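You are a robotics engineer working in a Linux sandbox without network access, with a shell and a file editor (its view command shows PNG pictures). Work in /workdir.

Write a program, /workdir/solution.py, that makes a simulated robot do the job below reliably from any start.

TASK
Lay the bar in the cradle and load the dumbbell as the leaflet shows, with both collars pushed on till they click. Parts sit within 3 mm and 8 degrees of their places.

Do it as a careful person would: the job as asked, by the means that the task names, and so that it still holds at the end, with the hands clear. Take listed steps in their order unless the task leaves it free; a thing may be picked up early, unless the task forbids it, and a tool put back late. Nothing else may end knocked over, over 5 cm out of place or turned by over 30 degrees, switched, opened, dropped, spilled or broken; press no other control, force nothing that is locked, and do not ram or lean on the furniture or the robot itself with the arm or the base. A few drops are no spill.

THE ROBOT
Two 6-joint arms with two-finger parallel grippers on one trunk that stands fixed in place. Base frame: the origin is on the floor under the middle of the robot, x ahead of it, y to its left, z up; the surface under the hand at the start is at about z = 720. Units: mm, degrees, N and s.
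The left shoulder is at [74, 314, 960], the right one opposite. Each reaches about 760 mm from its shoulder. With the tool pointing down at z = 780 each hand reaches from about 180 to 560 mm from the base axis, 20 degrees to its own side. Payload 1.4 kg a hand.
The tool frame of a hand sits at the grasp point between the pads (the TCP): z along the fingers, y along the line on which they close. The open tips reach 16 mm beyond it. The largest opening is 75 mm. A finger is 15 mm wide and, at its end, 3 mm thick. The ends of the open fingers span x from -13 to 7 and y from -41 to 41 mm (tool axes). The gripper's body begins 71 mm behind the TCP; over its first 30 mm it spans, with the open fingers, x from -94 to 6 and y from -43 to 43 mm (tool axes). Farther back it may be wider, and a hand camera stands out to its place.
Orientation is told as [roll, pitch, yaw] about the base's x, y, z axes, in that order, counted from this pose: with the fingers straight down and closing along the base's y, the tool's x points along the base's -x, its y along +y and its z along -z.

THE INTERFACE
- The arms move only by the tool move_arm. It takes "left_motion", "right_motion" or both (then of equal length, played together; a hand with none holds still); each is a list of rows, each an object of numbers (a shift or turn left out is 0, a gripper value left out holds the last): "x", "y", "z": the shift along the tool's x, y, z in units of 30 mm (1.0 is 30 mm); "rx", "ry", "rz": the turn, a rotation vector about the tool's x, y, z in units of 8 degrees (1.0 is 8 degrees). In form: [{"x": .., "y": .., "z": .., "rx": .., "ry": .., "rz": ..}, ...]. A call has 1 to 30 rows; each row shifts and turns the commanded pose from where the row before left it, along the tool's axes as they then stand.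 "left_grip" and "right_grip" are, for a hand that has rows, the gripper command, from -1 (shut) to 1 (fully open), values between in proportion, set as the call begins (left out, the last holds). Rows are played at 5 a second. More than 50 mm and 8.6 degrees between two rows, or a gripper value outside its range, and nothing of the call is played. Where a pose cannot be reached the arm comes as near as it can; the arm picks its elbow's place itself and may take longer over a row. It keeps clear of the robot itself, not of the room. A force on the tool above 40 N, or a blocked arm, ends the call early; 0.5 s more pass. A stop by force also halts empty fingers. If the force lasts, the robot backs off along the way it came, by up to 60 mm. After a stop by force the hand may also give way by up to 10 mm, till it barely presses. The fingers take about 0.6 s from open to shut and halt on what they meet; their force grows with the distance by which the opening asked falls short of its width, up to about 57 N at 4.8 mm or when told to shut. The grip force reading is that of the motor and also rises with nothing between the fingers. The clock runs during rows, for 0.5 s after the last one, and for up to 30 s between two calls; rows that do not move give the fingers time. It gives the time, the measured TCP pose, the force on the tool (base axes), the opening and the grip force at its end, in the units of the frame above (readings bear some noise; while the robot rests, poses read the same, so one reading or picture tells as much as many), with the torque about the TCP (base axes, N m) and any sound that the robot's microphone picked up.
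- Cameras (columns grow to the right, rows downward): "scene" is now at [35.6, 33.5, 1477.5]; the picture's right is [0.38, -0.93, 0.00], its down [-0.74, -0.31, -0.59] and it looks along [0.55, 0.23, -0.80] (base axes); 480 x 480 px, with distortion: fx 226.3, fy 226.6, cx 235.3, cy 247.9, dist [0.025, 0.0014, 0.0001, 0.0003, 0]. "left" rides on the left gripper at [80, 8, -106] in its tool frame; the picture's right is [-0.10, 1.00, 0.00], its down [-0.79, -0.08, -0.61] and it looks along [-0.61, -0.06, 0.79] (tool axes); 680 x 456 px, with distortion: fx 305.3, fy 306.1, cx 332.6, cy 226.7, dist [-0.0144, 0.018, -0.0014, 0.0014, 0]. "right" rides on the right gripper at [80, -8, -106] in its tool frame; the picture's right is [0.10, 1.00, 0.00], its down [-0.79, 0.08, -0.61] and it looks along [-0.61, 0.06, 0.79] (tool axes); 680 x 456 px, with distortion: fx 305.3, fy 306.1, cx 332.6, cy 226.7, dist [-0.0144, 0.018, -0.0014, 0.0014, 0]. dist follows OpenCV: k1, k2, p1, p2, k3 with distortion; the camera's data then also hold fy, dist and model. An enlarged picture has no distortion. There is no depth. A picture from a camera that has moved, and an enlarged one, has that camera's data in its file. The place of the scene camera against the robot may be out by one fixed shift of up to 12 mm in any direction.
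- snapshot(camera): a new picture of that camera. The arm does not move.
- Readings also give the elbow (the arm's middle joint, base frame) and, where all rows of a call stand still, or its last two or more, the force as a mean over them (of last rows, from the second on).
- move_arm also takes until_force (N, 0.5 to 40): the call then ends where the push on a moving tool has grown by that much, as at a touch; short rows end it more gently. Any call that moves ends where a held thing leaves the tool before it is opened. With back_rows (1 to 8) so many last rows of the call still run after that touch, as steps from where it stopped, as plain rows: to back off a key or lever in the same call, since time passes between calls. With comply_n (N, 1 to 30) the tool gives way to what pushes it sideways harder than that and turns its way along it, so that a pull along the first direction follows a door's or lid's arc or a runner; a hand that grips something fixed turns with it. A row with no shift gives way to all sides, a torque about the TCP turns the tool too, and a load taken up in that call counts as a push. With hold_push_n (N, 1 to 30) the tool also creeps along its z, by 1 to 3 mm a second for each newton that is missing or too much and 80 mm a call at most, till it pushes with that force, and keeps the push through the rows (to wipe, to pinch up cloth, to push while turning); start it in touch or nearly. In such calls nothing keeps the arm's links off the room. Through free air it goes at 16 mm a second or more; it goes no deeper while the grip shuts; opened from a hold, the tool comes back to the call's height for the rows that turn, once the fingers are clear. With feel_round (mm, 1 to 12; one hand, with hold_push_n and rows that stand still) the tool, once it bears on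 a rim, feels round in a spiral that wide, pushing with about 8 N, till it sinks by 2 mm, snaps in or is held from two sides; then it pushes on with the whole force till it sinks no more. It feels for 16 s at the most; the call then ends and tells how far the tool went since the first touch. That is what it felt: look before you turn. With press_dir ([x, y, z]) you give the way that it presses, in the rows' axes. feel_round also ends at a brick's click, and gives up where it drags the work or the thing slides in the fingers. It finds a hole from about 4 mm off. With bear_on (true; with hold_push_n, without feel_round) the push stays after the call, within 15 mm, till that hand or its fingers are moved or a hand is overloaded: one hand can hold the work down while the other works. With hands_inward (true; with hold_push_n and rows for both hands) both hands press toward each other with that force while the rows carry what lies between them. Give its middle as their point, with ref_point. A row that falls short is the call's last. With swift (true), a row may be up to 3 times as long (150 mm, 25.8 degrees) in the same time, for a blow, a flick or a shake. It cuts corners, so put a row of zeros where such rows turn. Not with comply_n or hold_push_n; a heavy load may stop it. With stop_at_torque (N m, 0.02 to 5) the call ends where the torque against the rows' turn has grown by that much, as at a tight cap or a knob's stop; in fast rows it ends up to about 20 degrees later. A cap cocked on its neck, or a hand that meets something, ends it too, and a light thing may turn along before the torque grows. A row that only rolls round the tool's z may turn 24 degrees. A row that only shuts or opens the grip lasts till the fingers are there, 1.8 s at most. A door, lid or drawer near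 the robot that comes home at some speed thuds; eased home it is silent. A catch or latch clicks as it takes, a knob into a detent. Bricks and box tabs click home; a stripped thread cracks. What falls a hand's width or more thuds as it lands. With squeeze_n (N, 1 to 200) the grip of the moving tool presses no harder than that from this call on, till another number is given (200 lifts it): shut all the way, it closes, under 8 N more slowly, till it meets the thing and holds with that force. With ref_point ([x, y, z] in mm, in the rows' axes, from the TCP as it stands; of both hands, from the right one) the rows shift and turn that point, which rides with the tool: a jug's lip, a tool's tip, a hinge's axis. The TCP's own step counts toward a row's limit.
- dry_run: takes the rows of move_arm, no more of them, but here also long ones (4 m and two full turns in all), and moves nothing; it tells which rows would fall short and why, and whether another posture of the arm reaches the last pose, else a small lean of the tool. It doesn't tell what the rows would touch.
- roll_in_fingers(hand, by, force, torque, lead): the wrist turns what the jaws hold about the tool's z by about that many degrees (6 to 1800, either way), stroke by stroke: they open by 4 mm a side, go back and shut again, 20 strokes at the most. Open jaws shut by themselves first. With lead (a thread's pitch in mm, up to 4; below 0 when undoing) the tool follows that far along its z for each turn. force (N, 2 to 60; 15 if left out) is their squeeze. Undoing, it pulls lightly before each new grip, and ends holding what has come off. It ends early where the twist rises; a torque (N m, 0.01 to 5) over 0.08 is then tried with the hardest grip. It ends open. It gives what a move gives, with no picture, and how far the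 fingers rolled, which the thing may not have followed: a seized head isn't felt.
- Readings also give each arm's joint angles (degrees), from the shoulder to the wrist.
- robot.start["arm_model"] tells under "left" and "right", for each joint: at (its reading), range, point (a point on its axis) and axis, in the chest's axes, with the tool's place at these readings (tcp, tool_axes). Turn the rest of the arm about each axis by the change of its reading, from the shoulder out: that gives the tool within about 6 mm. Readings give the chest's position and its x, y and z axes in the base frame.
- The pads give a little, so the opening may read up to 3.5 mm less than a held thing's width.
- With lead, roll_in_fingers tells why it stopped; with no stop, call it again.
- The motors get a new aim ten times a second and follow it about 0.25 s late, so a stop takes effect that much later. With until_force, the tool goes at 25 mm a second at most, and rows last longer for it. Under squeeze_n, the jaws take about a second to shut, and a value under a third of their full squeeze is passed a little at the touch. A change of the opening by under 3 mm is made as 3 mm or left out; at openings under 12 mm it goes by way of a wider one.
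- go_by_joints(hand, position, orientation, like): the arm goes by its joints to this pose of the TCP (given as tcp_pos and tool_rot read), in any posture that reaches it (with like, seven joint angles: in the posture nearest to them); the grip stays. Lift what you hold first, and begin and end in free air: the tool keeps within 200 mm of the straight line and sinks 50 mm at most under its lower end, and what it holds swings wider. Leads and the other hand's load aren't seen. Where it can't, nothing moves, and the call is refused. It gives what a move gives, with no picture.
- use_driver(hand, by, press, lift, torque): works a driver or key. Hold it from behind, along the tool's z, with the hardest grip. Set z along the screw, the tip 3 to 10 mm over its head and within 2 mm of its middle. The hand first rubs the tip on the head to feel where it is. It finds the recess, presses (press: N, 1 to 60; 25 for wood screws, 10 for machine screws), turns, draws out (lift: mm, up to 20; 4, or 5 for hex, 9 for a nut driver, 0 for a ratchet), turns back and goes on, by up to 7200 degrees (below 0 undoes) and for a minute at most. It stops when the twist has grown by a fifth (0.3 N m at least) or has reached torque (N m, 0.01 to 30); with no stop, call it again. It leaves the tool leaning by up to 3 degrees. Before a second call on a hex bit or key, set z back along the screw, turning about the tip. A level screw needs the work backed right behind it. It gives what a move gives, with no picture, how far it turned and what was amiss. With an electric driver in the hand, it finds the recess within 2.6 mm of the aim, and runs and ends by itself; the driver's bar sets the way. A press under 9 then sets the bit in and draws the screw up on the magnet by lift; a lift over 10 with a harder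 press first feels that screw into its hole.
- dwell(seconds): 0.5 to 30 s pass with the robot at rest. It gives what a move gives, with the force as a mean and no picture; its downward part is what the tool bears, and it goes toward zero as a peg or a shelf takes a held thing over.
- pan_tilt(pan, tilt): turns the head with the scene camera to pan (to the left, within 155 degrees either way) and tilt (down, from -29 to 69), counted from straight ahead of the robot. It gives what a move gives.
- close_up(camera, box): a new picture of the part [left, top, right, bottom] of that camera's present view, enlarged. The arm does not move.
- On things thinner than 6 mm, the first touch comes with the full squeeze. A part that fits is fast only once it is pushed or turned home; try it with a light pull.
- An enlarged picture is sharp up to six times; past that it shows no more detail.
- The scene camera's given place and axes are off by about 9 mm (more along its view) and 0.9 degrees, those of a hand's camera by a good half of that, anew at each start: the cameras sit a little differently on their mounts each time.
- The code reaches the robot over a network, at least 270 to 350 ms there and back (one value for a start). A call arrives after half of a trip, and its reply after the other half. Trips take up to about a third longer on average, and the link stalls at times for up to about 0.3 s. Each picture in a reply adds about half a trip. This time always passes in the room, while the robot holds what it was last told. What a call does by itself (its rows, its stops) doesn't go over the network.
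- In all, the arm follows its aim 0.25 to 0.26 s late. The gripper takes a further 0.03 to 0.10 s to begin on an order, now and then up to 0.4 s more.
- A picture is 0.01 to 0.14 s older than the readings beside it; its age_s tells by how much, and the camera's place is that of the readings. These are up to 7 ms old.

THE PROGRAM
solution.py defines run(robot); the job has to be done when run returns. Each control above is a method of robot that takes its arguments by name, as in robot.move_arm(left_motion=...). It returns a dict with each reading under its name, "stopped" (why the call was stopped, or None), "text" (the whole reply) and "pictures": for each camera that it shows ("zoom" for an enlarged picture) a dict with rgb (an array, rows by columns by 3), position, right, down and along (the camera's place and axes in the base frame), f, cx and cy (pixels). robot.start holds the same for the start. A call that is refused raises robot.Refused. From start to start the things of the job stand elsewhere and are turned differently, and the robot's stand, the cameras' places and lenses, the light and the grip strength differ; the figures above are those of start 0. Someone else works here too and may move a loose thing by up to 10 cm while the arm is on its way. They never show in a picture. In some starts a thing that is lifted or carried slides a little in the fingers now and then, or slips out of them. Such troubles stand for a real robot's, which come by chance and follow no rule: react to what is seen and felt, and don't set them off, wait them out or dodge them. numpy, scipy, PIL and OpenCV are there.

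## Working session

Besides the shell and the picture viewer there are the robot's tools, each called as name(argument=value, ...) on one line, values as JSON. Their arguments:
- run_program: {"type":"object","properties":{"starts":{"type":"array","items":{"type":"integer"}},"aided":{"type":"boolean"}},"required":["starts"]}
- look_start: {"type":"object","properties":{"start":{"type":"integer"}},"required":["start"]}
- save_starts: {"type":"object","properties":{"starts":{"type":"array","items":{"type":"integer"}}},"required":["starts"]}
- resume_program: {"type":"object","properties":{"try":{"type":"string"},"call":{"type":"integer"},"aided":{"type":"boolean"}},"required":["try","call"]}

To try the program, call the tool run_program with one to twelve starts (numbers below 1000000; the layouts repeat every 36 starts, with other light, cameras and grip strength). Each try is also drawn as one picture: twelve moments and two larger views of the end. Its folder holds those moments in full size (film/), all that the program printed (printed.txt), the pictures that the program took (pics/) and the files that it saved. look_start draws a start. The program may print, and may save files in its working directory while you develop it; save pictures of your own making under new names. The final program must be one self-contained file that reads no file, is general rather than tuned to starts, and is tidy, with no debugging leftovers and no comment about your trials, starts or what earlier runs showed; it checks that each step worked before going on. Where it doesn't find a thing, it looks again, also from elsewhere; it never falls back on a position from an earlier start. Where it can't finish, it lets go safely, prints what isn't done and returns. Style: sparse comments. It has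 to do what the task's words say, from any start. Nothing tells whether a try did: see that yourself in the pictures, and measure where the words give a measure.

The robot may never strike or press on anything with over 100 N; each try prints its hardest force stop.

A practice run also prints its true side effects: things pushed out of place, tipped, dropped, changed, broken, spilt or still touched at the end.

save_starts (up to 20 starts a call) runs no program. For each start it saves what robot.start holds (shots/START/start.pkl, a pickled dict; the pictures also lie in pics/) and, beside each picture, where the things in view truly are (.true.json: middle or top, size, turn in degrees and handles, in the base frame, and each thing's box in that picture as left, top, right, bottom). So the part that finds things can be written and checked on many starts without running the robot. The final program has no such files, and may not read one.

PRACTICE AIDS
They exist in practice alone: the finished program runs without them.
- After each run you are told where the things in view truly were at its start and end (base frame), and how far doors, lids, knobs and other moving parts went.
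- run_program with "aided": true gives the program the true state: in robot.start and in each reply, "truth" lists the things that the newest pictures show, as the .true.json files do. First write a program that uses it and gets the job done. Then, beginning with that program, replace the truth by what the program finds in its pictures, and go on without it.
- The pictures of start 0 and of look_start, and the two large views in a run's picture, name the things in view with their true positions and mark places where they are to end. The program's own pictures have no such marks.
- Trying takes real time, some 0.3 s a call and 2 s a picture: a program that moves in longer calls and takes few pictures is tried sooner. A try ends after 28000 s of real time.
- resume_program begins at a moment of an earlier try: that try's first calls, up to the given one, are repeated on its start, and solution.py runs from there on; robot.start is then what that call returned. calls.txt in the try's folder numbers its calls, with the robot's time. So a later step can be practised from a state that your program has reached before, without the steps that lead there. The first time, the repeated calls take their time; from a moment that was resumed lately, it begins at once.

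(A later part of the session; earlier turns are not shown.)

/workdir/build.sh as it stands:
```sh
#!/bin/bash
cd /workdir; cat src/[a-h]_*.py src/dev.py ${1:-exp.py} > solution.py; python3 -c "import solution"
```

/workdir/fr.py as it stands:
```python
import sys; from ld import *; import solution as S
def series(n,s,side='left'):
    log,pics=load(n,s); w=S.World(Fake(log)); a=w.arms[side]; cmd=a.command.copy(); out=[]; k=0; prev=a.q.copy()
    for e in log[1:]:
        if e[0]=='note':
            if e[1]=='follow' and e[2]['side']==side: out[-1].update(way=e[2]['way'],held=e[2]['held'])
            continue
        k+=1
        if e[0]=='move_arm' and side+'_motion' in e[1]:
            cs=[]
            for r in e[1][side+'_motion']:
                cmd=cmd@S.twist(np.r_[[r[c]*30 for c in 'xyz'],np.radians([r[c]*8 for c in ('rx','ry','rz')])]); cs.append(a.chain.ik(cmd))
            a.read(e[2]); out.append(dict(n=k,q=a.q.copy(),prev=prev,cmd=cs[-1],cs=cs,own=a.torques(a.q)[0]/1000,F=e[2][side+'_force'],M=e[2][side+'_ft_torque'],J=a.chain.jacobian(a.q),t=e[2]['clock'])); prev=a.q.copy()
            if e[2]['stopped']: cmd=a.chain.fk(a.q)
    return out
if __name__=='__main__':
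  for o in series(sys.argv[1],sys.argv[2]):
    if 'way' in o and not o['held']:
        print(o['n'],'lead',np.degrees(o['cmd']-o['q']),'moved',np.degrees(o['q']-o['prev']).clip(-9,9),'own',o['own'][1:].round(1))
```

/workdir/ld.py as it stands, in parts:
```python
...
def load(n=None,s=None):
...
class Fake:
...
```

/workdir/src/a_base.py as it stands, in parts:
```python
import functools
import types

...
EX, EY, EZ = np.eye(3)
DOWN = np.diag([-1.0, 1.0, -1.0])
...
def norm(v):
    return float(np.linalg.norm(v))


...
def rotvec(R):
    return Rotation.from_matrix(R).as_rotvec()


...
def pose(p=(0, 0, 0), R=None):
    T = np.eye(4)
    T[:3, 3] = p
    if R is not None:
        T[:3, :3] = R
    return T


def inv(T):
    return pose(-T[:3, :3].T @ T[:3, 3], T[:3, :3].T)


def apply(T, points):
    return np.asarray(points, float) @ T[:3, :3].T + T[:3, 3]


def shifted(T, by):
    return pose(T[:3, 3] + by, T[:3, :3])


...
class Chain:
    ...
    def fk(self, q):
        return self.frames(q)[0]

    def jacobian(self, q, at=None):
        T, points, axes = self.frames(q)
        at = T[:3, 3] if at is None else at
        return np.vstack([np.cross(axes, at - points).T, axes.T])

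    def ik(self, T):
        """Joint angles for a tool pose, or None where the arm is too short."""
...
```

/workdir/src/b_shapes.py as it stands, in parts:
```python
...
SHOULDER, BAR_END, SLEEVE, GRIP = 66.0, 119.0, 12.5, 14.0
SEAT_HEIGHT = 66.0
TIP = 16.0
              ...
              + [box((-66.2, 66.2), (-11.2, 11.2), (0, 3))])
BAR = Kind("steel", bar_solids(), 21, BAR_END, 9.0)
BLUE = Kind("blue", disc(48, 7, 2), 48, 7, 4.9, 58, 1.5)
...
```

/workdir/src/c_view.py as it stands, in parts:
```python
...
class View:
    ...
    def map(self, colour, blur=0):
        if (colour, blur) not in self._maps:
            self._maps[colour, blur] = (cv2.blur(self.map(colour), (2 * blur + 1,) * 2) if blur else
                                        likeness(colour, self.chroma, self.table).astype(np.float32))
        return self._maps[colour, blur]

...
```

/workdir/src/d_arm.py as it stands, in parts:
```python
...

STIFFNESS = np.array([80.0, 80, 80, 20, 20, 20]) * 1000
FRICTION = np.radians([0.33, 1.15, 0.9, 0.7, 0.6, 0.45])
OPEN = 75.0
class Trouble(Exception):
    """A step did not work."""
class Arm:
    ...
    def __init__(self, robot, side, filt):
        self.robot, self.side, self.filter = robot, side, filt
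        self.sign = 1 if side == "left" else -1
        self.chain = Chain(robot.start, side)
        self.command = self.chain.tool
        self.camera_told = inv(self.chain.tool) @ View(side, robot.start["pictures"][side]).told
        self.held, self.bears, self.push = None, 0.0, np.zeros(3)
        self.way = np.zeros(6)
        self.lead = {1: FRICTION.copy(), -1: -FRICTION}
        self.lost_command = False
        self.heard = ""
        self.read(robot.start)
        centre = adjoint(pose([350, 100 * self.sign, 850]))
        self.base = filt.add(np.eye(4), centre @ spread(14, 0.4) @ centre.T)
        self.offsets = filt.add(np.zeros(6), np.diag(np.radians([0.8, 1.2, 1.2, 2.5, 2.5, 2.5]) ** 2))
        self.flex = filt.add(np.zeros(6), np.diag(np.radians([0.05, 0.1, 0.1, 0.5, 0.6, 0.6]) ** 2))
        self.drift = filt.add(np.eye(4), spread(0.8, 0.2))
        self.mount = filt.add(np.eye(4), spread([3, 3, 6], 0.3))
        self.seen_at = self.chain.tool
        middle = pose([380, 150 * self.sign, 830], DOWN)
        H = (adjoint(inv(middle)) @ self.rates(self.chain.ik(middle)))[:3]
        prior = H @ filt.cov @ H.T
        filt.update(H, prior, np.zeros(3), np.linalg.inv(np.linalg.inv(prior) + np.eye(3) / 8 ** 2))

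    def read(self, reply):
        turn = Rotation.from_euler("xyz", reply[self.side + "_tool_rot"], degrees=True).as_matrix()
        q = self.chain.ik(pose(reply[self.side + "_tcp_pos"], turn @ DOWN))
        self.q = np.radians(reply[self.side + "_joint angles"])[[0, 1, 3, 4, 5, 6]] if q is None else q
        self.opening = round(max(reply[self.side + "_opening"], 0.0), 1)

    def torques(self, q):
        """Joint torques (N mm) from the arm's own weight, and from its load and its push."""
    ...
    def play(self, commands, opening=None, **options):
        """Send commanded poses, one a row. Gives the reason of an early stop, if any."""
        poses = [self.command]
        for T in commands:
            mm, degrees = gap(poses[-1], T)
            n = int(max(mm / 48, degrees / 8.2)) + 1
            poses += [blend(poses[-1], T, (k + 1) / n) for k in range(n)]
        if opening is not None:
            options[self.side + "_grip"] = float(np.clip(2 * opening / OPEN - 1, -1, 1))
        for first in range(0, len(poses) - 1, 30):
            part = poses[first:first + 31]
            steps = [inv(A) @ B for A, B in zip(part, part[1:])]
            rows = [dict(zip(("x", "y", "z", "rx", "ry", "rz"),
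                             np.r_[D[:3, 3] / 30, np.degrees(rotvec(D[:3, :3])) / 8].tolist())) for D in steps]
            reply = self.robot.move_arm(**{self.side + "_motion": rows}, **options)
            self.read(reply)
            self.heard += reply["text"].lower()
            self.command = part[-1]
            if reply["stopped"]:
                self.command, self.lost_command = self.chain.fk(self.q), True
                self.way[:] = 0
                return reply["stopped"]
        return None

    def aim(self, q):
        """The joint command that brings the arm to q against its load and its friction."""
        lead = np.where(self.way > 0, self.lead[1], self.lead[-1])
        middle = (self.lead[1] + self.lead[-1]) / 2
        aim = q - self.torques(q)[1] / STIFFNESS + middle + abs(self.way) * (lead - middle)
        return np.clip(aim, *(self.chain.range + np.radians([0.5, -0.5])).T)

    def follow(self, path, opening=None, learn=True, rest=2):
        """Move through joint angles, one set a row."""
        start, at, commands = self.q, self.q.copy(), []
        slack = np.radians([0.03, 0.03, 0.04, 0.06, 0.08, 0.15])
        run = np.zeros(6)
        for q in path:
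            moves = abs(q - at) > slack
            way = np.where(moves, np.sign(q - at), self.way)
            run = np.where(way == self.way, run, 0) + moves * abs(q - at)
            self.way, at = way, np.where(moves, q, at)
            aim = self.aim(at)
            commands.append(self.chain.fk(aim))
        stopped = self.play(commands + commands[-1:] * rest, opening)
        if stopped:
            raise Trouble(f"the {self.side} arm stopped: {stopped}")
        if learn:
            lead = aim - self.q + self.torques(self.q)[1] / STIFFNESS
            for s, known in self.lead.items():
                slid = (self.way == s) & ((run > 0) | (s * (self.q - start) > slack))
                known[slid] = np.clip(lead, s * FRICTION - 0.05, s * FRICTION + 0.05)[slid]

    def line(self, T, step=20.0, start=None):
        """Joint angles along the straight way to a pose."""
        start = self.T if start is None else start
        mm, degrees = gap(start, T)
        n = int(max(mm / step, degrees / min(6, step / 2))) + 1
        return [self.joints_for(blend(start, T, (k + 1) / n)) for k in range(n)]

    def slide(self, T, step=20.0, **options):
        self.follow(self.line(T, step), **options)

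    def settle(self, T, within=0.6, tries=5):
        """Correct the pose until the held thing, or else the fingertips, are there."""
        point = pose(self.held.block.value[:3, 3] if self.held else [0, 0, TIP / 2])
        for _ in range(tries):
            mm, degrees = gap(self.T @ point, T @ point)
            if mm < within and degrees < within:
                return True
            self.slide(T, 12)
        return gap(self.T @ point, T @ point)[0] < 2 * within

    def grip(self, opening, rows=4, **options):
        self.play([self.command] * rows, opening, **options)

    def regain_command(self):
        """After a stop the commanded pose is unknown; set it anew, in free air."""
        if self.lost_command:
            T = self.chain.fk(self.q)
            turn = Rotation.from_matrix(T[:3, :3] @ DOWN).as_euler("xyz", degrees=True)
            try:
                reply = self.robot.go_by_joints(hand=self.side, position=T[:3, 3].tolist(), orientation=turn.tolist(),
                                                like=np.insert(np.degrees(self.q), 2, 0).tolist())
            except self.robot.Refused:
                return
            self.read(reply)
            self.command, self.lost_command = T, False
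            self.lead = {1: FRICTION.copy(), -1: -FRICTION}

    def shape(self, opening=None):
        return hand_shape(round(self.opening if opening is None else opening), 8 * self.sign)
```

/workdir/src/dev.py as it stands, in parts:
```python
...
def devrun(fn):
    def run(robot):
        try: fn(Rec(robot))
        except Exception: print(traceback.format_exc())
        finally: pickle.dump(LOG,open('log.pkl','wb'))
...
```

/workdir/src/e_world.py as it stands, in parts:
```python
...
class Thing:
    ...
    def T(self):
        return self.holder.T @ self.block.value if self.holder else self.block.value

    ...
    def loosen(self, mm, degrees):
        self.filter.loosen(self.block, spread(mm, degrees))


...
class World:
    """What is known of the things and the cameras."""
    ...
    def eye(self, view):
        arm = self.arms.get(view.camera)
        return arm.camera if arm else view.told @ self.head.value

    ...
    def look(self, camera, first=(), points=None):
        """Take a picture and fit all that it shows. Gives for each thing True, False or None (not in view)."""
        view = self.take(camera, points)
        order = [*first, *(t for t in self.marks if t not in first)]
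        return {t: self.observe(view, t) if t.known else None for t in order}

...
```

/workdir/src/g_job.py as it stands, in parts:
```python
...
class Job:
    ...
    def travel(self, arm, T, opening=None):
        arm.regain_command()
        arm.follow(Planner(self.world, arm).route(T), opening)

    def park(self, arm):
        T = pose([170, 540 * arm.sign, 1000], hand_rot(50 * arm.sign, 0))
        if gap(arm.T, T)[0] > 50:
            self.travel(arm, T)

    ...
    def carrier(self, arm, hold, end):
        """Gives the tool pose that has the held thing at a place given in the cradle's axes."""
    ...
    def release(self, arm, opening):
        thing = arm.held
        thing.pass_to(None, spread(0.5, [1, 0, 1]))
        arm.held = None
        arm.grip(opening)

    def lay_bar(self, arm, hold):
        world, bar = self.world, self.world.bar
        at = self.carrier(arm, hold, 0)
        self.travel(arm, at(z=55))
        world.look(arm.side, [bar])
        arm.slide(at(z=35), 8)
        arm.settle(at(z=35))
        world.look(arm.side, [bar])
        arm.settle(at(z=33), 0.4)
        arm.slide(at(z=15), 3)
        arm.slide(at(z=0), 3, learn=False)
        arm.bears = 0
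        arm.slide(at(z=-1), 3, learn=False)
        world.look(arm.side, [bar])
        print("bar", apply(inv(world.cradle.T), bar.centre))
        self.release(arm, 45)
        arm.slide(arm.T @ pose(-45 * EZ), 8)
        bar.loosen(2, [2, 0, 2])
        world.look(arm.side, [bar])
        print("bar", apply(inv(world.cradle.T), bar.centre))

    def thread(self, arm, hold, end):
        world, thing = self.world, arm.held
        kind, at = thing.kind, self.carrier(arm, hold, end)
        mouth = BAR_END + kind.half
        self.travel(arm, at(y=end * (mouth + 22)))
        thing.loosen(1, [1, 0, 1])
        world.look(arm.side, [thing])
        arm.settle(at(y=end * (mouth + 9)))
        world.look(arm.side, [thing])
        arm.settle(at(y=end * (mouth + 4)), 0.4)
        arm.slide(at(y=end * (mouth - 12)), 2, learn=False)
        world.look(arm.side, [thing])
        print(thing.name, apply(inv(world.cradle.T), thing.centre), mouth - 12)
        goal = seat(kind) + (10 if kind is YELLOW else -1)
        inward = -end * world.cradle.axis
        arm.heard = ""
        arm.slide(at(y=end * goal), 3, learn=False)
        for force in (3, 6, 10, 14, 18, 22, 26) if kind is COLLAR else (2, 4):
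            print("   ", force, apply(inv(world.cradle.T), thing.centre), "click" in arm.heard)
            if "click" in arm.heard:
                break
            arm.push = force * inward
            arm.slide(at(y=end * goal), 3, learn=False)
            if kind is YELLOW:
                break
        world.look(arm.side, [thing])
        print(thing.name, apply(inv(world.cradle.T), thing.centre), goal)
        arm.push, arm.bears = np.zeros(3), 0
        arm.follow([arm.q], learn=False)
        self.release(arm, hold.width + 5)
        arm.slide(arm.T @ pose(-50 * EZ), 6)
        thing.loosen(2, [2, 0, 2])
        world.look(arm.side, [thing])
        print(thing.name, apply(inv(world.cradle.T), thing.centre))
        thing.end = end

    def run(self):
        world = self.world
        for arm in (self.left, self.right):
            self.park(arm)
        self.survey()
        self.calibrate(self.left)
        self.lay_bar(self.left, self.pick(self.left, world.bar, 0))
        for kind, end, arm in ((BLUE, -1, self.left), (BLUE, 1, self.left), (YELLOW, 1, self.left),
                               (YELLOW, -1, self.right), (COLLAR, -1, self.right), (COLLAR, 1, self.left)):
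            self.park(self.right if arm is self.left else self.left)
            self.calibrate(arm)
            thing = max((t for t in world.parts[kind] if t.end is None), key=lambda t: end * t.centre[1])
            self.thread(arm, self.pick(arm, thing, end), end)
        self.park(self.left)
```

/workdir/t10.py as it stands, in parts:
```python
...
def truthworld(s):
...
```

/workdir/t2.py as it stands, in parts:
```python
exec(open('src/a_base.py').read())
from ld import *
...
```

run_program(starts=[11])

```text
start 11: the program ran to its end; ended at 90 s after 53 calls; force stops 0; side effects: none; picture: runs/011_start11/film.png
truly, at the start (base frame, mm): dumbbell bar middle [373.0, 143.0, 741.0], turned -85.0 degrees; blue weight plate middle [437.0, 362.0, 778.0], turned -6.0 degrees; yellow weight plate middle [299.0, -49.0, 767.0], turned 177.0 degrees; blue weight plate middle [430.0, 303.0, 778.0], turned -6.0 degrees; yellow weight plate middle [296.0, -109.0, 767.0], turned 177.0 degrees; red collar middle [445.0, 422.0, 752.0], turned -6.0 degrees; red collar middle [287.0, -169.0, 752.0], turned -3.0 degrees; plate rest middle [293.0, -109.0, 732.0], turned -93.0 degrees; plate rest middle [441.0, 362.0, 735.0], turned -96.0 degrees; orange wound rope middle [401.0, -350.0, 736.0], turned -92.0 degrees; bar rest middle [300.0, 90.0, 737.0], turned -90.0 degrees; white rope tray middle [324.0, -495.0, 745.0], turned -90.0 degrees
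truly, at the end (base frame, mm): dumbbell bar middle [373.0, 143.0, 741.0], turned -85.0 degrees; blue weight plate middle [437.0, 362.0, 778.0], turned -6.0 degrees; yellow weight plate middle [299.0, -49.0, 767.0], turned 177.0 degrees; blue weight plate middle [430.0, 303.0, 778.0], turned -6.0 degrees; yellow weight plate middle [296.0, -109.0, 767.0], turned 177.0 degrees; red collar middle [445.0, 422.0, 752.0], turned -6.0 degrees; red collar middle [287.0, -169.0, 752.0], turned -3.0 degrees; bar rest middle [300.0, 90.0, 737.0], turned -90.0 degrees; leaflet middle [700.0, 211.0, 853.0], turned -94.0 degrees; plate rest middle [441.0, 362.0, 735.0], turned -96.0 degrees; white rope tray middle [324.0, -495.0, 745.0], turned -90.0 degrees; plate rest middle [293.0, -109.0, 732.0], turned -93.0 degrees; blue wound rope middle [285.0, -706.0, 736.0], turned -2.0 degrees; orange wound rope middle [401.0, -350.0, 736.0], turned -92.0 degrees; white rope tray middle [520.0, -495.0, 745.0], turned -90.0 degrees
```

```bash
cd /workdir && python3 -c "
from fr import *
for o in series(11,11): print(o['n'],np.degrees(o['cmd']-o['q']),np.degrees(o['q']-o['prev']).clip(-9,9))
"
```

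```text
2 [ 0.24  1.03 -1.02 -1.    0.69  0.76] [ 9.    9.   -5.14 -9.    9.    9.  ]
3 [-0.03 -1.23 -1.3  -0.55 -0.27 -0.54] [-4.06 -2.88 -2.82 -3.75 -3.64 -3.15]
4 [0.22 1.3  0.72 0.39 0.68 0.38] [3.75 1.46 1.98 3.05 3.05 3.08]
5 [0.22 1.32 0.53 0.57 0.62 0.43] [ 0.06  0.04  0.25 -0.11  0.12  0.01]
6 [0.25 1.36 0.37 0.63 0.66 0.4 ] [ 0.04  0.02  0.23 -0.01  0.02  0.09]
7 [0.1  1.04 0.48 0.49 0.37 0.4 ] [ 0.21  0.39 -0.06  0.2   0.36  0.06]
8 [0.14 1.1  0.52 0.57 0.42 0.45] [ 0.02 -0.    0.02 -0.02  0.01  0.02]
9 [0.18 1.21 0.2  0.75 0.51 0.52] [ 0.02 -0.05  0.38 -0.11 -0.04 -0.01]
10 [0.21 1.17 0.36 0.68 0.56 0.44] [ 0.02  0.1  -0.11  0.13  0.01  0.14]
11 [0.28 1.15 0.36 0.79 0.67 0.48] [-0.01  0.08  0.06 -0.05 -0.05  0.02]
12 [0.16 1.24 0.19 0.9  0.65 0.43] [ 0.18 -0.03  0.23 -0.05  0.08  0.11]
13 [0.25 1.25 0.3  0.87 0.76 0.49] [-0.03  0.05 -0.05  0.09 -0.06  0.  ]
14 [0.13 1.22 0.26 1.03 0.43 0.55] [ 0.18  0.09  0.1  -0.09  0.39  0.  ]
15 [0.19 1.03 0.45 0.75 0.49 0.49] [-0.    0.26 -0.13  0.33 -0.    0.12]
16 [0.24 1.09 0.45 0.86 0.55 0.55] [ 0.01 -0.01  0.05 -0.05  0.    0.01]
17 [0.28 1.04 0.4  0.8  0.6  0.59] [0.02 0.11 0.11 0.12 0.01 0.02]
18 [0.33 1.03 0.28 0.76 0.66 0.46] [0.02 0.07 0.18 0.1  0.   0.19]
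19 [0.37 1.09 0.3  0.85 0.71 0.5 ] [ 0.02  0.01  0.04 -0.04  0.01  0.02]
20 [0.43 1.17 0.25 1.   0.77 0.56] [ 0.   -0.03  0.11 -0.08  0.    0.  ]
21 [0.16 0.9  0.42 0.62 0.47 0.43] [ 0.33  0.33 -0.11  0.43  0.36  0.19]
22 [0.23 0.98 0.42 0.72 0.53 0.5 ] [-0.   -0.02  0.06 -0.03 -0.   -0.  ]
23 [-0.54 -1.49 -1.2  -0.68 -0.75 -0.91] [-3.31 -1.6  -2.46 -2.68 -2.8  -2.67]
24 [-0.47 -1.4  -1.23 -0.74 -0.65 -0.89] [-0.14 -0.15 -0.03 -0.   -0.16 -0.08]
25 [-0.49 -1.44 -1.04 -0.67 -0.6  -0.9 ] [-0.03 -0.02 -0.25 -0.13 -0.11 -0.05]
26 [-0.44 -1.32 -1.1  -0.73 -0.51 -0.91] [-0.11 -0.18  0.   -0.01 -0.15 -0.05]
27 [-0.43 -1.39 -1.05 -0.86 -0.5  -0.98] [-0.07  0.   -0.11  0.07 -0.08  0.01]
28 [-0.44 -1.48 -0.71 -0.92 -0.52 -0.98] [-0.05  0.03 -0.4   0.01 -0.03 -0.06]
29 [-0.49 -1.52 -0.74 -0.95 -0.6  -0.85] [-0.   -0.02 -0.03 -0.03  0.02 -0.19]
30 [-0.38 -1.53 -0.82 -0.91 -0.35 -0.83] [-0.17 -0.05  0.02 -0.1  -0.31 -0.08]
31 [-0.39 -1.6  -0.8  -1.03 -0.38 -0.84] [-0.06  0.01 -0.09  0.06 -0.03 -0.05]
32 [-0.42 -1.6  -0.73 -0.93 -0.42 -0.86] [-0.03 -0.06 -0.13 -0.16 -0.02 -0.04]
33 [-0.15 -1.58 -0.69 -0.94 -0.17 -0.76] [-0.33 -0.09 -0.1  -0.05 -0.31 -0.16]
34 [-0.24 -1.62 -0.73 -0.97 -0.32 -0.74] [ 0.03 -0.01 -0.02 -0.03  0.09 -0.08]
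35 [-0.26 -1.51 -0.58 -0.7  -0.29 -0.65] [-0.04 -0.17 -0.21 -0.33 -0.09 -0.15]
36 [-0.26 -1.48 -0.56 -0.65 -0.33 -0.62] [ 0.   -0.03 -0.02 -0.05  0.04 -0.03]
37 [-0.29 -1.53 -0.39 -0.79 -0.41 -0.73] [ 0.03  0.05 -0.17  0.14  0.07  0.11]
38 [-0.27 -1.47 -0.45 -0.66 -0.34 -0.68] [-0.02 -0.07  0.06 -0.12 -0.06 -0.05]
39 [-0.24 -0.94 -0.86 -1.1  -0.76 -0.77] [-4.31 -4.81 -3.87 -3.84 -3.86 -4.19]
40 [0.2  1.15 0.39 0.75 0.68 0.59] [7.56 5.91 6.75 6.14 6.56 6.64]
41 [0.21 0.91 0.39 0.44 0.73 0.62] [-0.01  0.24 -0.    0.32 -0.05 -0.04]
42 [-0.3  -1.08 -1.33 -0.57 -0.62 -0.71] [-7.49 -6.01 -6.28 -6.99 -6.65 -6.66]
43 [0.02 1.06 0.65 0.98 0.54 0.46] [7.68 5.86 6.02 6.45 6.83 6.83]
44 [0.03 1.05 0.45 0.98 0.6  0.5 ] [-0.01  0.01  0.2   0.   -0.05 -0.04]
45 [-0.52 -1.36 -0.63 -1.24 -0.76 -0.8 ] [-7.45 -5.58 -6.91 -5.78 -6.65 -6.7 ]
46 [0.26 1.22 0.37 0.94 0.94 0.87] [7.22 5.42 6.99 5.82 6.3  6.33]
47 [0.23 1.21 0.21 1.06 0.83 0.83] [ 0.03  0.01  0.17 -0.12  0.11  0.04]
48 [-0.34 -1.23 -0.81 -1.21 -0.61 -0.98] [-7.43 -5.56 -6.99 -5.73 -6.56 -6.19]
49 [0.51 0.93 0.87 0.45 1.05 0.92] [7.15 5.85 6.33 6.34 6.34 6.1 ]
50 [0.49 0.95 0.77 0.34 0.68 0.69] [ 0.02 -0.03  0.1   0.11  0.38  0.23]
51 [-0.22 -1.39 -0.97 -0.63 -0.71 -0.79] [-7.29 -5.66 -6.27 -7.03 -6.61 -6.52]
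52 [0.37 1.   0.57 0.35 1.36 1.39] [7.41 5.61 6.47 7.02 5.93 5.81]
53 [0.33 1.02 0.49 0.32 0.7  1.01] [ 0.04 -0.02  0.07  0.03  0.65  0.39]
```

```bash
cd /workdir && python3 -c "
from fr import *
log,_=load(11,11); w=S.World(Fake(log)); a=w.arms['left']; D=[]
for e in log[1:]:
    if e[0]=='move_arm':
        a.read(e[2]); D.append(np.degrees(a.q)-np.array(e[2]['left_joint angles'])[[0,1,3,4,5,6]])
print(np.mean(D[3:],0),np.std(D[3:],0))
for e in [e for e in log[1:] if e[0]=='move_arm'][33:38]: print(e[2]['left_joint angles'],e[2]['left_tcp_pos'],e[2]['left_tool_rot'])
print(e[2]['text'])
for o in series(10,11):
    if o.get('held') and o['n'] not in (41,42,43) and o['n']<74: print(o['n'],o['held'],o['way'][1:4],np.degrees(o['cmd']-o['q'])[1:4],np.degrees(o['J'][2]/S.STIFFNESS)[1:4])
"
```

```text
[-0.   -0.01  0.05 -0.06 -0.    0.01] [0.03 0.04 0.06 0.06 0.04 0.05]
[26.7, 21.0, 0.0, 94.0, 30.8, 101.2, 23.8] [481.4, 104.9, 935.4] [-5.6, -35.4, 2.3]
[26.7, 20.9, 0.0, 93.7, 30.5, 101.2, 23.7] [483.5, 104.0, 938.6] [-6.0, -36.0, 2.4]
[26.7, 20.9, 0.0, 93.7, 30.5, 101.2, 23.6] [483.8, 104.0, 939.0] [-6.0, -36.1, 2.4]
[26.7, 20.9, 0.0, 93.6, 30.5, 101.2, 23.6] [484.0, 103.8, 939.4] [-6.0, -36.1, 2.5]
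[26.6, 20.9, 0.0, 93.6, 30.5, 101.2, 23.6] [484.2, 103.7, 939.8] [-6.1, -36.2, 2.5]
clock: 61.2
left_tcp_pos: [484.2, 103.7, 939.8]
left_tool_rot: [-6.1, -36.2, 2.5]
left_force: [-0.1, -1.4, -3.4]
left_mean force: [0.45, -0.94, -2.5]
left_ft_torque: [-0.01, 0.03, 0.08]
left_opening: 75.0
left_grasp_force: 0.1
left_joint angles: [26.6, 20.9, 0.0, 93.6, 30.5, 101.2, 23.6]
left_elbow: [162.0, 249.1, 1207.0]
right_tcp_pos: [165.9, -535.7, 999.3]
right_tool_rot: [-0.4, 0.7, -50.4]
right_force: [1.7, -1.4, 1.0]
right_mean force: [1.09, -1.57, 0.28]
right_ft_torque: [-0.03, -0.02, -0.08]
right_opening: 75.0
right_grasp_force: 0.1
right_joint angles: [-63.3, 7.0, 0.0, 92.9, 80.7, 90.5, -12.9]
right_elbow: [83.1, -347.1, 1222.0]
left joints allow a turn about the tool's z of: [140.0, -90.0]
chest position: [0.0, -0.0, 960.0]
chest axes: [[1.0, 0.0, 0.0], [0.0, 1.0, 0.0], [0.0, 0.0, 1.0]]
head pan, tilt: [7.9, 61.6]
25 bar [-1. -1.  1.] [-2.95 -2.03  1.53] [-0.24 -0.13  0.06]
27 bar [-1. -1.  1.] [-1.58 -2.02  0.88] [-0.31 -0.17  0.03]
29 bar [ 1.  1. -1.] [-0.44  0.12 -0.4 ] [-0.32 -0.17  0.03]
30 bar [ 1.  1. -1.] [-0.67  0.45 -0.19] [-0.31 -0.16  0.05]
31 bar [-1.  1. -1.] [-1.71 -0.09  0.15] [-0.31 -0.16  0.05]
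32 bar [-1. -1.  1.] [-1.84 -2.02  1.13] [-0.31 -0.16  0.05]
33 bar [-1. -1.  1.] [-2.   -1.96  1.05] [-0.31 -0.16  0.05]
34 bar [-1.  1.  1.] [-2.07 -0.24  1.01] [-0.31 -0.16  0.05]
36 bar [ 1. -1. -1.] [-0.67 -1.84 -0.03] [-0.31 -0.16  0.05]
37 bar [ 1.  1. -1.] [-0.68 -0.15 -0.14] [-0.31 -0.16  0.05]
38 bar [ 1.  1. -1.] [-0.62 -0.39  0.12] [-0.31 -0.16  0.05]
39 bar [ 1. -1.  1.] [-0.73 -1.83  0.71] [-0.31 -0.16  0.05]
40 bar [-1. -1. -1.] [-2.1  -1.08 -0.18] [-0.31 -0.16  0.04]
59 blue plate [-1. -1.  1.] [-3.55 -0.85  0.92] [-0.25 -0.15  0.11]
61 blue plate [ 1.  1. -1.] [-0.6   0.07 -3.55] [-0.36 -0.22 -0.18]
63 blue plate [-1.  1. -1.] [-3.85  0.17 -3.23] [-0.36 -0.22 -0.19]
64 blue plate [1. 1. 1.] [-0.51  0.12 -1.48] [-0.36 -0.22 -0.18]
65 blue plate [ 1. -1. -1.] [-0.54 -1.18 -3.74] [-0.36 -0.22 -0.18]
66 blue plate [ 1.  1. -1.] [-0.51  0.04 -3.5 ] [-0.36 -0.22 -0.19]
67 blue plate [ 1. -1.  1.] [-0.62 -1.17 -1.61] [-0.36 -0.22 -0.18]
69 blue plate [-1.  1. -1.] [-3.96 -0.15 -3.23] [-0.36 -0.22 -0.19]
70 blue plate [-1. -1.  1.] [-3.9  -1.26 -1.53] [-0.36 -0.22 -0.19]
71 blue plate [ 1. -1.  1.] [-0.67 -1.45 -1.41] [-0.36 -0.22 -0.18]
72 blue plate [-1. -1.  1.] [-3.63 -1.64 -1.73] [-0.36 -0.22 -0.18]
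73 blue plate [ 1. -1. -1.] [-0.55 -1.86 -2.49] [-0.36 -0.22 -0.19]
```

```bash
cd /workdir && python3 -c "
from fr import *
for n,lo,hi in ((11,0,99),(10,0,44),(10,46,98)):
  O=[o for o in series(n,11) if lo<=o['n']<=hi]
  tau=np.array([o['J'].T@np.r_[np.array(o['F'])/1000,o['M']] for o in O]); L=np.array([o['cmd']-o['q'] for o in O])
  for j in range(6):
    k,b=np.polyfit(L[:,j],-tau[:,j],1); print(n,j,round(k,1),round(b,2),np.std(-tau[:,j]-k*L[:,j]-b).round(2),np.std(tau[:,j]).round(2))
for o,t in list(zip(O,tau))[5:24]: print(o['n'],np.degrees(o['cmd']-o['q'])[1:4],-t[1:4])
"
```

```text
11 0 52.3 0.0 0.23 0.37
11 1 45.9 -0.2 0.34 1.06
11 2 55.4 -0.13 0.54 0.84
11 3 12.5 -0.17 0.33 0.37
11 4 -11.3 0.04 0.09 0.15
11 5 7.0 0.03 0.05 0.1
10 0 45.7 0.16 0.23 0.31
10 1 58.6 -0.77 1.0 1.87
10 2 66.9 -0.22 0.86 1.44
10 3 -1.6 -0.35 0.82 0.82
10 4 6.4 0.0 0.16 0.2
10 5 9.8 -0.04 0.13 0.18
10 0 64.8 -0.08 0.38 0.49
10 1 23.3 -0.41 1.19 1.4
10 2 77.0 -0.19 1.23 1.74
10 3 -0.4 0.1 1.29 1.29
10 4 9.5 0.03 0.18 0.26
10 5 12.7 -0.01 0.13 0.18
54 [-1.83  1.01 -0.87] [1.02 2.81 1.97]
55 [ 1.04  0.74 -0.75] [ 0.76  0.32 -0.19]
57 [ 1.14 -1.04  0.29] [-0.98 -2.6  -1.8 ]
58 [ 1.04 -0.87  0.11] [-1.34 -2.89 -1.85]
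59 [-3.55 -0.85  0.92] [-2.81 -1.38  0.58]
61 [-0.6   0.07 -3.55] [-1.41 -0.77 -0.18]
63 [-3.85  0.17 -3.23] [-1.43  1.4   1.89]
64 [-0.51  0.12 -1.48] [-2.03 -1.68 -0.66]
65 [-0.54 -1.18 -3.74] [-3.59 -4.61 -2.85]
66 [-0.51  0.04 -3.5 ] [-1.01 -1.02 -0.59]
67 [-0.62 -1.17 -1.61] [-2.92 -3.31 -1.83]
69 [-3.96 -0.15 -3.23] [-2.18  1.14  1.93]
70 [-3.9  -1.26 -1.53] [-2.64 -0.06  1.12]
71 [-0.67 -1.45 -1.41] [-2.18 -1.61 -0.53]
72 [-3.63 -1.64 -1.73] [-3.31 -1.08  0.43]
73 [-0.55 -1.86 -2.49] [-1.95 -1.61 -0.75]
74 [-3.91  0.34 -2.33] [-1.45  1.67  2.03]
76 [-3.53  0.06 -1.67] [-1.95  1.33  1.77]
77 [-3.25  0.07 -1.09] [-1.7   1.1   1.56]
```

```bash
cd /workdir && python3 - <<'E'
p='src/d_arm.py'; s=open(p).read()
s=s.replace('[80.0, 80, 80, 20, 20, 20]','[80.0, 80, 80, 10, 10, 10]').replace('[0.33, 1.15, 0.9, 0.7, 0.6, 0.45]','[0.3, 1.3, 0.8, 0.75, 0.55, 0.6]')
s=s.replace('''        self.lead = {1: FRICTION.copy(), -1: -FRICTION}
        self.lost_command = False
''','''        self.lead = np.c_[np.zeros(6), FRICTION]
        self.lead_cov = np.tile(np.diag(np.radians([0.3, 0.2]) ** 2), (6, 1, 1))
''')
s=s.replace("self.command, self.lost_command = self.chain.fk(self.q), True","self.command = self.chain.fk(self.q)")
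a=s.index('    def aim('); b=s.index('    def line(')
s=s[:a]+'''    def aim(self, q):
        """The joint command that brings the arm to q against its load and its friction."""
        aim = q - self.torques(q)[1] / STIFFNESS + self.lead[:, 0] + self.way * self.lead[:, 1]
        return np.clip(aim, *(self.chain.range + np.radians([0.5, -0.5])).T)

    def follow(self, path, opening=None, free=True):
        """Move through joint angles, one set a row. In free air, learn the joints' sag and friction."""
        start, at, aims = self.q, self.q.copy(), []
        for q in path:
            moves = abs(q - at) > np.radians(0.1)
            self.way, at = np.where(moves, np.sign(q - at), self.way), np.where(moves, q, at)
            aims.append(self.aim(at))
        last = self.chain.ik(self.command)
        aims = np.array([aims[0] if last is None else last] * 2 + aims + aims[-1:] * 3)
        eased = 0.35 * aims[2:] + 0.45 * aims[1:-1] + 0.2 * aims[:-2]
        stopped = self.play(map(self.chain.fk, eased), opening)
        if stopped:
            raise Trouble(f"the {self.side} arm {stopped}")
        for j in np.nonzero(at != start)[0] if free else ():
            self.lead_cov[j] += np.diag(np.radians([0.2, 0.1]) ** 2) * min(1, 0.04 + abs(at - start).max())
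            h = np.array([1, self.way[j]])
            gain = self.lead_cov[j] @ h / (h @ self.lead_cov[j] @ h + np.radians(0.15) ** 2)
            self.lead[j] += gain * np.clip(at[j] - self.q[j], -0.02, 0.02)
            self.lead_cov[j] -= np.outer(gain, h @ self.lead_cov[j])

'''+s[b:]
a=s.index('    def settle('); b=s.index('    def grip(')
s=s[:a]+'''    def settle(self, T, within=0.7, tries=6):
        """Bring the held thing, or else the fingertips, exactly to a pose, by as few joints as will do."""
        point = self.held.block.value[:3, 3] if self.held else [0, 0, TIP / 2]
        lever = 55 if self.held and self.held.kind is BAR else 25
        for _ in range(tries):
            now = self.T
            miss = np.r_[apply(T, point) - apply(now, point), lever * rotvec(T[:3, :3] @ now[:3, :3].T)]
            if norm(miss) < within:
                break
            J = self.chain.jacobian(self.q, apply(self.chain.fk(self.q), point)) * np.repeat([1, lever], 3)[:, None]
            options = []
            for used in itertools.product((0, 1), repeat=6):
                step = np.linalg.lstsq(J * used, miss, rcond=None)[0]
                step *= abs(step) > np.radians(0.1)
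                scatter = np.radians(0.13) * norm(J * (step != 0))
                options.append((np.hypot(norm(J @ step - miss), scatter), step))
            step = min(options, key=lambda o: o[0])[1]
            if not step.any():
                break
            self.follow([self.q + step])

'''+s[b:]
a=s.index('    def regain_command('); b=s.index('    def shape(')
s=s[:a]+'''    def take_command(self):
        """Set the commanded pose, which no reading tells, to the present one."""
        T = self.chain.fk(self.q)
        turn = Rotation.from_matrix(T[:3, :3] @ DOWN).as_euler("xyz", degrees=True)
        try:
            self.read(self.robot.go_by_joints(hand=self.side, position=T[:3, 3].tolist(), orientation=turn.tolist(),
                                              like=np.insert(np.degrees(self.q), 2, 0).tolist()))
        except self.robot.Refused:
            pass
        self.command = T

'''+s[b:]
open(p,'w').write(s)
p='src/a_base.py'; s=open(p).read()
s=s.replace('import types','import itertools\nimport types'); open(p,'w').write(s)
p='src/b_shapes.py'; s=open(p).read()
s=s.replace('BAR_END, 9.0)','BAR_END, 5.8)').replace('SEAT_HEIGHT = 66.0','SEAT_HEIGHT = 65.5'); open(p,'w').write(s)
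p='src/g_job.py'; s=open(p).read()
s=s.replace('        arm.regain_command()\n','').replace('''            self.park(arm)
        self.survey''','''            arm.take_command()
            self.park(arm)
        self.survey''').replace('learn=False','free=False')
a=s.index('    def lay_bar('); b=s.index('    def thread(')
s=s[:a]+'''    def offset(self, thing):
        """A thing's centre from the middle of the bar's seat, in the cradle's axes."""
        return apply(inv(self.world.cradle.T), thing.centre) - SEAT_HEIGHT * EZ

    def nudge(self, arm, by, step=2.0):
        """Move the hand in touch, by a shift in the cradle's axes."""
        arm.slide(shifted(arm.T, self.world.cradle.T[:3, :3] @ by), step, free=False)

    def lay_bar(self, arm, hold):
        world, bar = self.world, self.world.bar
        at = self.carrier(arm, hold, 0)
        self.travel(arm, at(z=50))
        world.look(arm.side, [bar])
        arm.slide(at(z=28), 5)
        world.look(arm.side, [bar])
        arm.settle(at(z=28), 0.5)
        self.nudge(arm, -self.offset(bar)[2] * EZ)
        print("bar", self.offset(bar))
        for sweep in (4, -6, 9, -12):
            if self.offset(bar)[2] < 7:
                break
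            now = self.offset(bar)
            arm.bears = BAR.weight - 1.5
            arm.follow(arm.line(at(y=sweep, z=now[2] - 6), 0.7, at(y=now[1], z=now[2] - 6)), free=False)
            print("sweep", sweep, self.offset(bar))
        arm.bears = 1
        arm.slide(at(z=0), 3, free=False)
        print("bar", self.offset(bar))
        world.look(arm.side, [bar])
        arm.bears = 0
        self.release(arm, 45)
        arm.slide(arm.T @ pose(-45 * EZ), 8)
        bar.loosen(2, [2, 0, 2])
        world.look(arm.side, [bar])
        print("bar", self.offset(bar))

'''+s[b:]
s=s.replace('''        thing = arm.held
        thing.pass_to''','''        thing = arm.held
        arm.push, arm.bears, arm.way = np.zeros(3), 0, np.zeros(6)
        arm.follow([arm.q], free=False)
        thing.pass_to''').replace('''        arm.push, arm.bears = np.zeros(3), 0
        arm.follow([arm.q], free=False)
''','')
s=s.replace('arm.settle(at(y=end * (mouth + 9)))','arm.slide(at(y=end * (mouth + 6)), 4)').replace('arm.settle(at(y=end * (mouth + 4)), 0.4)\n        arm.slide(at(y=end * (mouth - 12)), 2, free=False)','arm.settle(at(y=end * (mouth + 6)), 0.5)\n        self.nudge(arm, -18 * end * EY)')
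s=s.replace('apply(inv(world.cradle.T), thing.centre)','self.offset(thing)')
open(p,'w').write(s)
E
cat > show.py <<'E'
import sys; from ld import *; import solution as S
log,pics=load(sys.argv[1],sys.argv[2]); lo,hi=(int(sys.argv[3]),int(sys.argv[4])) if len(sys.argv)>3 else (0,9999)
what=sys.argv[5] if len(sys.argv)>5 else 'fl'
from t10 import truthworld
C=truthworld(int(sys.argv[2])%36).cradle.centre+[0,0,S.SEAT_HEIGHT]
n=0
for e in log[1:]:
    if e[0]!='note':
        n+=1; last=e
        if lo<=n<=hi:
            if e[2].get('stopped'): print(n,'STOP',e[2]['stopped'])
            x=[l for l in e[2].get('text','').split('\n') if any(w in l.lower() for w in ('sound','click','thud','heard'))]
            if x: print(n,x)
        continue
    k=e[2]
    if not lo<=n<=hi: continue
    if e[1]=='follow' and 'f' in what:
        print(n,k['side'][0],k['rows'],'to',k['wantT'][:3,3].round(),'err',(k['gotT']-k['wantT'])[:3,3].round(1),np.degrees(k['got']-k['want']).round(1),*(('F',np.round(last[2][k['side']+'_force']),last[2][k['side']+'_opening']) if 'F' in what else ()))
    if e[1]=='look' and 'l' in what:
        out=[]; Ci=S.inv(k['things'][0][1])
        for x in k['truth'] or []:
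            c=np.array(x['centre'])-C
            m=[(S.apply(Ci,t[1][:3,3])-[0,0,S.SEAT_HEIGHT]-c,t) for t in k['things'] if t[0]!='bar rest' and t[0].split()[0] in x['name'] and 'rope' not in x['name'] and 'rest' not in x['name']]
            if m:
                d,t=min(m,key=lambda a:S.norm(a[0]))
                if S.norm(t[1][:3,3]-k['arm'].get(k['camera'],np.eye(4))[:3,3])<(135 if t[0]=='bar' else 62): out.append(f"{t[0][:3]}{c.round(1)} e{d.round(1)}")
        print(n,'LOOK',' '.join(f"{t[0][:3]}{t[2]*100:.0f}" for t in k['things'][:-1] if t[2] is not None),'|',' '.join(out))
E
./build.sh
```

```text
(no output)
```

run_program(starts=[13,30], aided=true)

```text
start 13: the program ran to its end; ended at 6 s after 2 calls; force stops 0; side effects: none; picture: runs/012_start13/film.png
truly, at the start (base frame, mm): dumbbell bar middle [471.0, 226.0, 741.0], turned -87.0 degrees; blue weight plate middle [524.0, 428.0, 778.0], turned 7.0 degrees; yellow weight plate middle [522.0, 41.0, 767.0], turned 165.0 degrees; blue weight plate middle [531.0, 368.0, 778.0], turned 7.0 degrees; yellow weight plate middle [506.0, -17.0, 767.0], turned 165.0 degrees; red collar middle [519.0, 488.0, 752.0], turned 7.0 degrees; red collar middle [485.0, -73.0, 752.0], turned -15.0 degrees; bar rest middle [399.0, 190.0, 737.0], turned -90.0 degrees; plate rest middle [503.0, -16.0, 732.0], turned -105.0 degrees; plate rest middle [528.0, 428.0, 735.0], turned -83.0 degrees; orange wound rope middle [502.0, -250.0, 736.0], turned -92.0 degrees
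truly, at the end (base frame, mm): dumbbell bar middle [471.0, 226.0, 741.0], turned -87.0 degrees; blue weight plate middle [524.0, 428.0, 778.0], turned 7.0 degrees; yellow weight plate middle [522.0, 41.0, 767.0], turned 165.0 degrees; blue weight plate middle [531.0, 368.0, 778.0], turned 7.0 degrees; yellow weight plate middle [506.0, -17.0, 767.0], turned 165.0 degrees; red collar middle [519.0, 488.0, 752.0], turned 7.0 degrees; red collar middle [485.0, -73.0, 752.0], turned -15.0 degrees; plate rest middle [503.0, -16.0, 732.0], turned -105.0 degrees; orange wound rope middle [502.0, -250.0, 736.0], turned -92.0 degrees; bar rest middle [399.0, 190.0, 737.0], turned -90.0 degrees
Traceback (most recent call last):
  File "solution.py", line 1331, in run
    try: fn(Rec(robot))
         ~~^^^^^^^^^^^^
  File "solution.py", line 1356, in main
    Job(robot).run()
    ~~~~~~~~~~~~~~^^
  File "solution.py", line 1298, in run
    self.park(arm)
    ~~~~~~~~~^^^^^
  File "solution.py", line 1141, in park
    self.travel(arm, T)
    ~~~~~~~~~~~^^^^^^^^
  File "solution.py", line 1136, in travel
    arm.follow(Planner(self.world, arm).route(T), opening)
    ~~~~~~~~~~^^^^^^^^^^^^^^^^^^^^^^^^^^^^^^^^^^^^^^^^^^^^
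  File "solution.py", line 1352, in _follow
    finally: note('follow',n=a.robot.n,side=a.side,want=path[-1],got=a.q.copy(),wantT=a.pose_at(path[-1]),gotT=a.T,way=a.way.copy(),lead={s:v.copy() for s,v in a.lead.items()},rows=len(path),held=a.held and a.held.name)
                                                                                                                                                                ^^^^^^^^^^^^
AttributeError: 'numpy.ndarray' object has no attribute 'items'. Did you mean: 'item'?

start 30: the program ran to its end; ended at 7 s after 2 calls; force stops 0; side effects: none; picture: runs/012_start30/film.png
truly, at the start (base frame, mm): dumbbell bar middle [330.0, 105.0, 741.0], turned 88.0 degrees; blue weight plate middle [494.0, 340.0, 778.0], turned 23.0 degrees; yellow weight plate middle [427.0, -56.0, 767.0], turned 169.0 degrees; blue weight plate middle [517.0, 285.0, 778.0], turned 23.0 degrees; yellow weight plate middle [416.0, -114.0, 767.0], turned 169.0 degrees; red collar middle [472.0, 396.0, 752.0], turned 23.0 degrees; red collar middle [399.0, -172.0, 752.0], turned -11.0 degrees; bar rest middle [400.0, 140.0, 737.0], turned -90.0 degrees; plate rest middle [413.0, -114.0, 732.0], turned -101.0 degrees; plate rest middle [497.0, 342.0, 735.0], turned -67.0 degrees; orange wound rope middle [501.0, -300.0, 736.0], turned -92.0 degrees; white rope tray middle [424.0, -445.0, 745.0], turned -90.0 degrees
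truly, at the end (base frame, mm): dumbbell bar middle [330.0, 105.0, 741.0], turned 88.0 degrees; blue weight plate middle [494.0, 340.0, 778.0], turned 23.0 degrees; yellow weight plate middle [427.0, -56.0, 767.0], turned 169.0 degrees; blue weight plate middle [517.0, 285.0, 778.0], turned 23.0 degrees; yellow weight plate middle [416.0, -114.0, 767.0], turned 169.0 degrees; red collar middle [472.0, 396.0, 752.0], turned 23.0 degrees; red collar middle [399.0, -172.0, 752.0], turned -11.0 degrees; plate rest middle [413.0, -114.0, 732.0], turned -101.0 degrees; orange wound rope middle [501.0, -300.0, 736.0], turned -92.0 degrees; bar rest middle [400.0, 140.0, 737.0], turned -90.0 degrees; white rope tray middle [424.0, -445.0, 745.0], turned -90.0 degrees
Traceback (most recent call last):
  File "solution.py", line 1331, in run
    try: fn(Rec(robot))
         ~~^^^^^^^^^^^^
  File "solution.py", line 1356, in main
    Job(robot).run()
    ~~~~~~~~~~~~~~^^
  File "solution.py", line 1298, in run
    self.park(arm)
    ~~~~~~~~~^^^^^
  File "solution.py", line 1141, in park
    self.travel(arm, T)
    ~~~~~~~~~~~^^^^^^^^
  File "solution.py", line 1136, in travel
    arm.follow(Planner(self.world, arm).route(T), opening)
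    ~~~~~~~~~~^^^^^^^^^^^^^^^^^^^^^^^^^^^^^^^^^^^^^^^^^^^^
  File "solution.py", line 1352, in _follow
    finally: note('follow',n=a.robot.n,side=a.side,want=path[-1],got=a.q.copy(),wantT=a.pose_at(path[-1]),gotT=a.T,way=a.way.copy(),lead={s:v.copy() for s,v in a.lead.items()},rows=len(path),held=a.held and a.held.name)
                                                                                                                                                                ^^^^^^^^^^^^
AttributeError: 'numpy.ndarray' object has no attribute 'items'. Did you mean: 'item'?
```

```bash
cd /workdir && sed -i 's/lead={s:v.copy() for s,v in a.lead.items()}/lead=a.lead.copy()/; s/except Exception: print(traceback.format_exc())/except Exception as e: print(repr(e),[(f.name,f.lineno) for f in traceback.extract_tb(e.__traceback__)][2:])/' src/dev.py && ./build.sh
```

```text
(no output)
```

run_program(starts=[13,30], aided=true)

```text
start 13: the program ran to its end; ended at 203 s after 91 calls; force stops 0; side effects: none; picture: runs/013_start13/film.png
truly, at the start (base frame, mm): dumbbell bar middle [471.0, 226.0, 741.0], turned -87.0 degrees; blue weight plate middle [524.0, 428.0, 778.0], turned 7.0 degrees; yellow weight plate middle [522.0, 41.0, 767.0], turned 165.0 degrees; blue weight plate middle [531.0, 368.0, 778.0], turned 7.0 degrees; yellow weight plate middle [506.0, -17.0, 767.0], turned 165.0 degrees; red collar middle [519.0, 488.0, 752.0], turned 7.0 degrees; red collar middle [485.0, -73.0, 752.0], turned -15.0 degrees; bar rest middle [399.0, 190.0, 737.0], turned -90.0 degrees; plate rest middle [503.0, -16.0, 732.0], turned -105.0 degrees; plate rest middle [528.0, 428.0, 735.0], turned -83.0 degrees; orange wound rope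 middle [502.0, -250.0, 736.0], turned -92.0 degrees
truly, at the end (base frame, mm): dumbbell bar middle [569.0, 191.0, 788.0], turned -90.0 degrees; blue weight plate middle [528.0, 428.0, 778.0], turned -173.0 degrees; yellow weight plate middle [499.0, 46.0, 767.0], turned -11.0 degrees; blue weight plate middle [542.0, 59.0, 777.0], turned -8.0 degrees; yellow weight plate middle [494.0, -14.0, 767.0], turned 170.0 degrees; red collar middle [518.0, 488.0, 752.0], turned 7.0 degrees; red collar middle [478.0, -72.0, 752.0], turned -11.0 degrees; plate rest middle [527.0, 428.0, 735.0], turned -83.0 degrees; bar rest middle [399.0, 190.0, 737.0], turned -90.0 degrees; blue wound rope middle [385.0, -606.0, 736.0], turned -2.0 degrees; leaflet middle [818.0, 205.0, 853.0], turned -80.0 degrees; white rope tray middle [425.0, -395.0, 745.0], turned -90.0 degrees; green wound rope middle [383.0, -797.0, 736.0], turned 177.0 degrees
bar opening 27.7
bar [-0.88  0.02  2.28]
bar [0.08 1.68 3.28]
bar [-0.78 -0.55  2.79]
blue plate opening 14.0
blue plate [  -4.16 -126.65   -5.68] 114.0
    2 [  -6.43 -124.46   -1.47] False
    4 [  -6.3  -122.71   -0.99] False
blue plate [  -5.07 -120.14   -1.7 ] 72.0
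blue plate [ -13.09 -126.49   -5.27]
blue plate opening 14.0
Trouble('the left arm stopped in row 7 (left hand): the held thing left the tool; the commanded pose is now the measured one') [('run', 1307), ('pick', 1200), ('slide', 668), ('_follow', 1351), ('follow', 652)]

start 30: the program ran to its end; ended at 261 s after 115 calls; force stops 0; side effects: db large0 is still touched; db large0 does not stay where it was left; picture: runs/013_start30/film.png
truly, at the start (base frame, mm): dumbbell bar middle [330.0, 105.0, 741.0], turned 88.0 degrees; blue weight plate middle [494.0, 340.0, 778.0], turned 23.0 degrees; yellow weight plate middle [427.0, -56.0, 767.0], turned 169.0 degrees; blue weight plate middle [517.0, 285.0, 778.0], turned 23.0 degrees; yellow weight plate middle [416.0, -114.0, 767.0], turned 169.0 degrees; red collar middle [472.0, 396.0, 752.0], turned 23.0 degrees; red collar middle [399.0, -172.0, 752.0], turned -11.0 degrees; bar rest middle [400.0, 140.0, 737.0], turned -90.0 degrees; plate rest middle [413.0, -114.0, 732.0], turned -101.0 degrees; plate rest middle [497.0, 342.0, 735.0], turned -67.0 degrees; orange wound rope middle [501.0, -300.0, 736.0], turned -92.0 degrees; white rope tray middle [424.0, -445.0, 745.0], turned -90.0 degrees
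truly, at the end (base frame, mm): dumbbell bar middle [577.0, 229.0, 777.0], turned 78.0 degrees; blue weight plate middle [546.0, 295.0, 787.0], turned 36.0 degrees; yellow weight plate middle [427.0, -56.0, 767.0], turned 169.0 degrees; blue weight plate middle [562.0, 23.0, 727.0], turned 56.0 degrees; yellow weight plate middle [416.0, -114.0, 767.0], turned 169.0 degrees; red collar middle [478.0, 386.0, 752.0], turned 20.0 degrees; red collar middle [399.0, -172.0, 752.0], turned -11.0 degrees; plate rest middle [500.0, 331.0, 735.0], turned -70.0 degrees; bar rest middle [400.0, 140.0, 737.0], turned -90.0 degrees; leaflet middle [844.0, 131.0, 853.0], turned -92.0 degrees; blue wound rope middle [385.0, -656.0, 736.0], turned -2.0 degrees; white rope tray middle [424.0, -445.0, 745.0], turned -90.0 degrees; plate rest middle [413.0, -114.0, 732.0], turned -101.0 degrees
bar opening 27.5
bar [ 1.41  1.6  15.98]
sweep 4 [ 2.07  1.76 17.81]
sweep -6 [-0.05 -2.02 16.59]
sweep 9 [ 1.33  2.58 17.82]
sweep -12 [-0.1  -2.26 16.94]
bar [ 1.4   0.92 15.91]
bar [-1.92  4.1  16.41]
blue plate opening 13.9
blue plate [   0.98 -126.09    0.87] 114.0
    2 [ -1.27 -84.82  -0.23] False
    4 [  1.84 -69.05  -0.4 ] False
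blue plate [  2.95 -65.44   0.41] 72.0
blue plate [ -2.53 -64.87  -1.93]
blue plate opening 13.9
blue plate [-23.15 157.85  -3.09] 114.0
    2 [-20.03 144.52  -3.25] False
    4 [-20.36 141.75  -2.21] False
Trouble('the left arm stopped in row 25 (left hand): the arm was blocked; the commanded pose is now the measured one') [('run', 1307), ('thread', 1282), ('slide', 668), ('_follow', 1351), ('follow', 652)]
```

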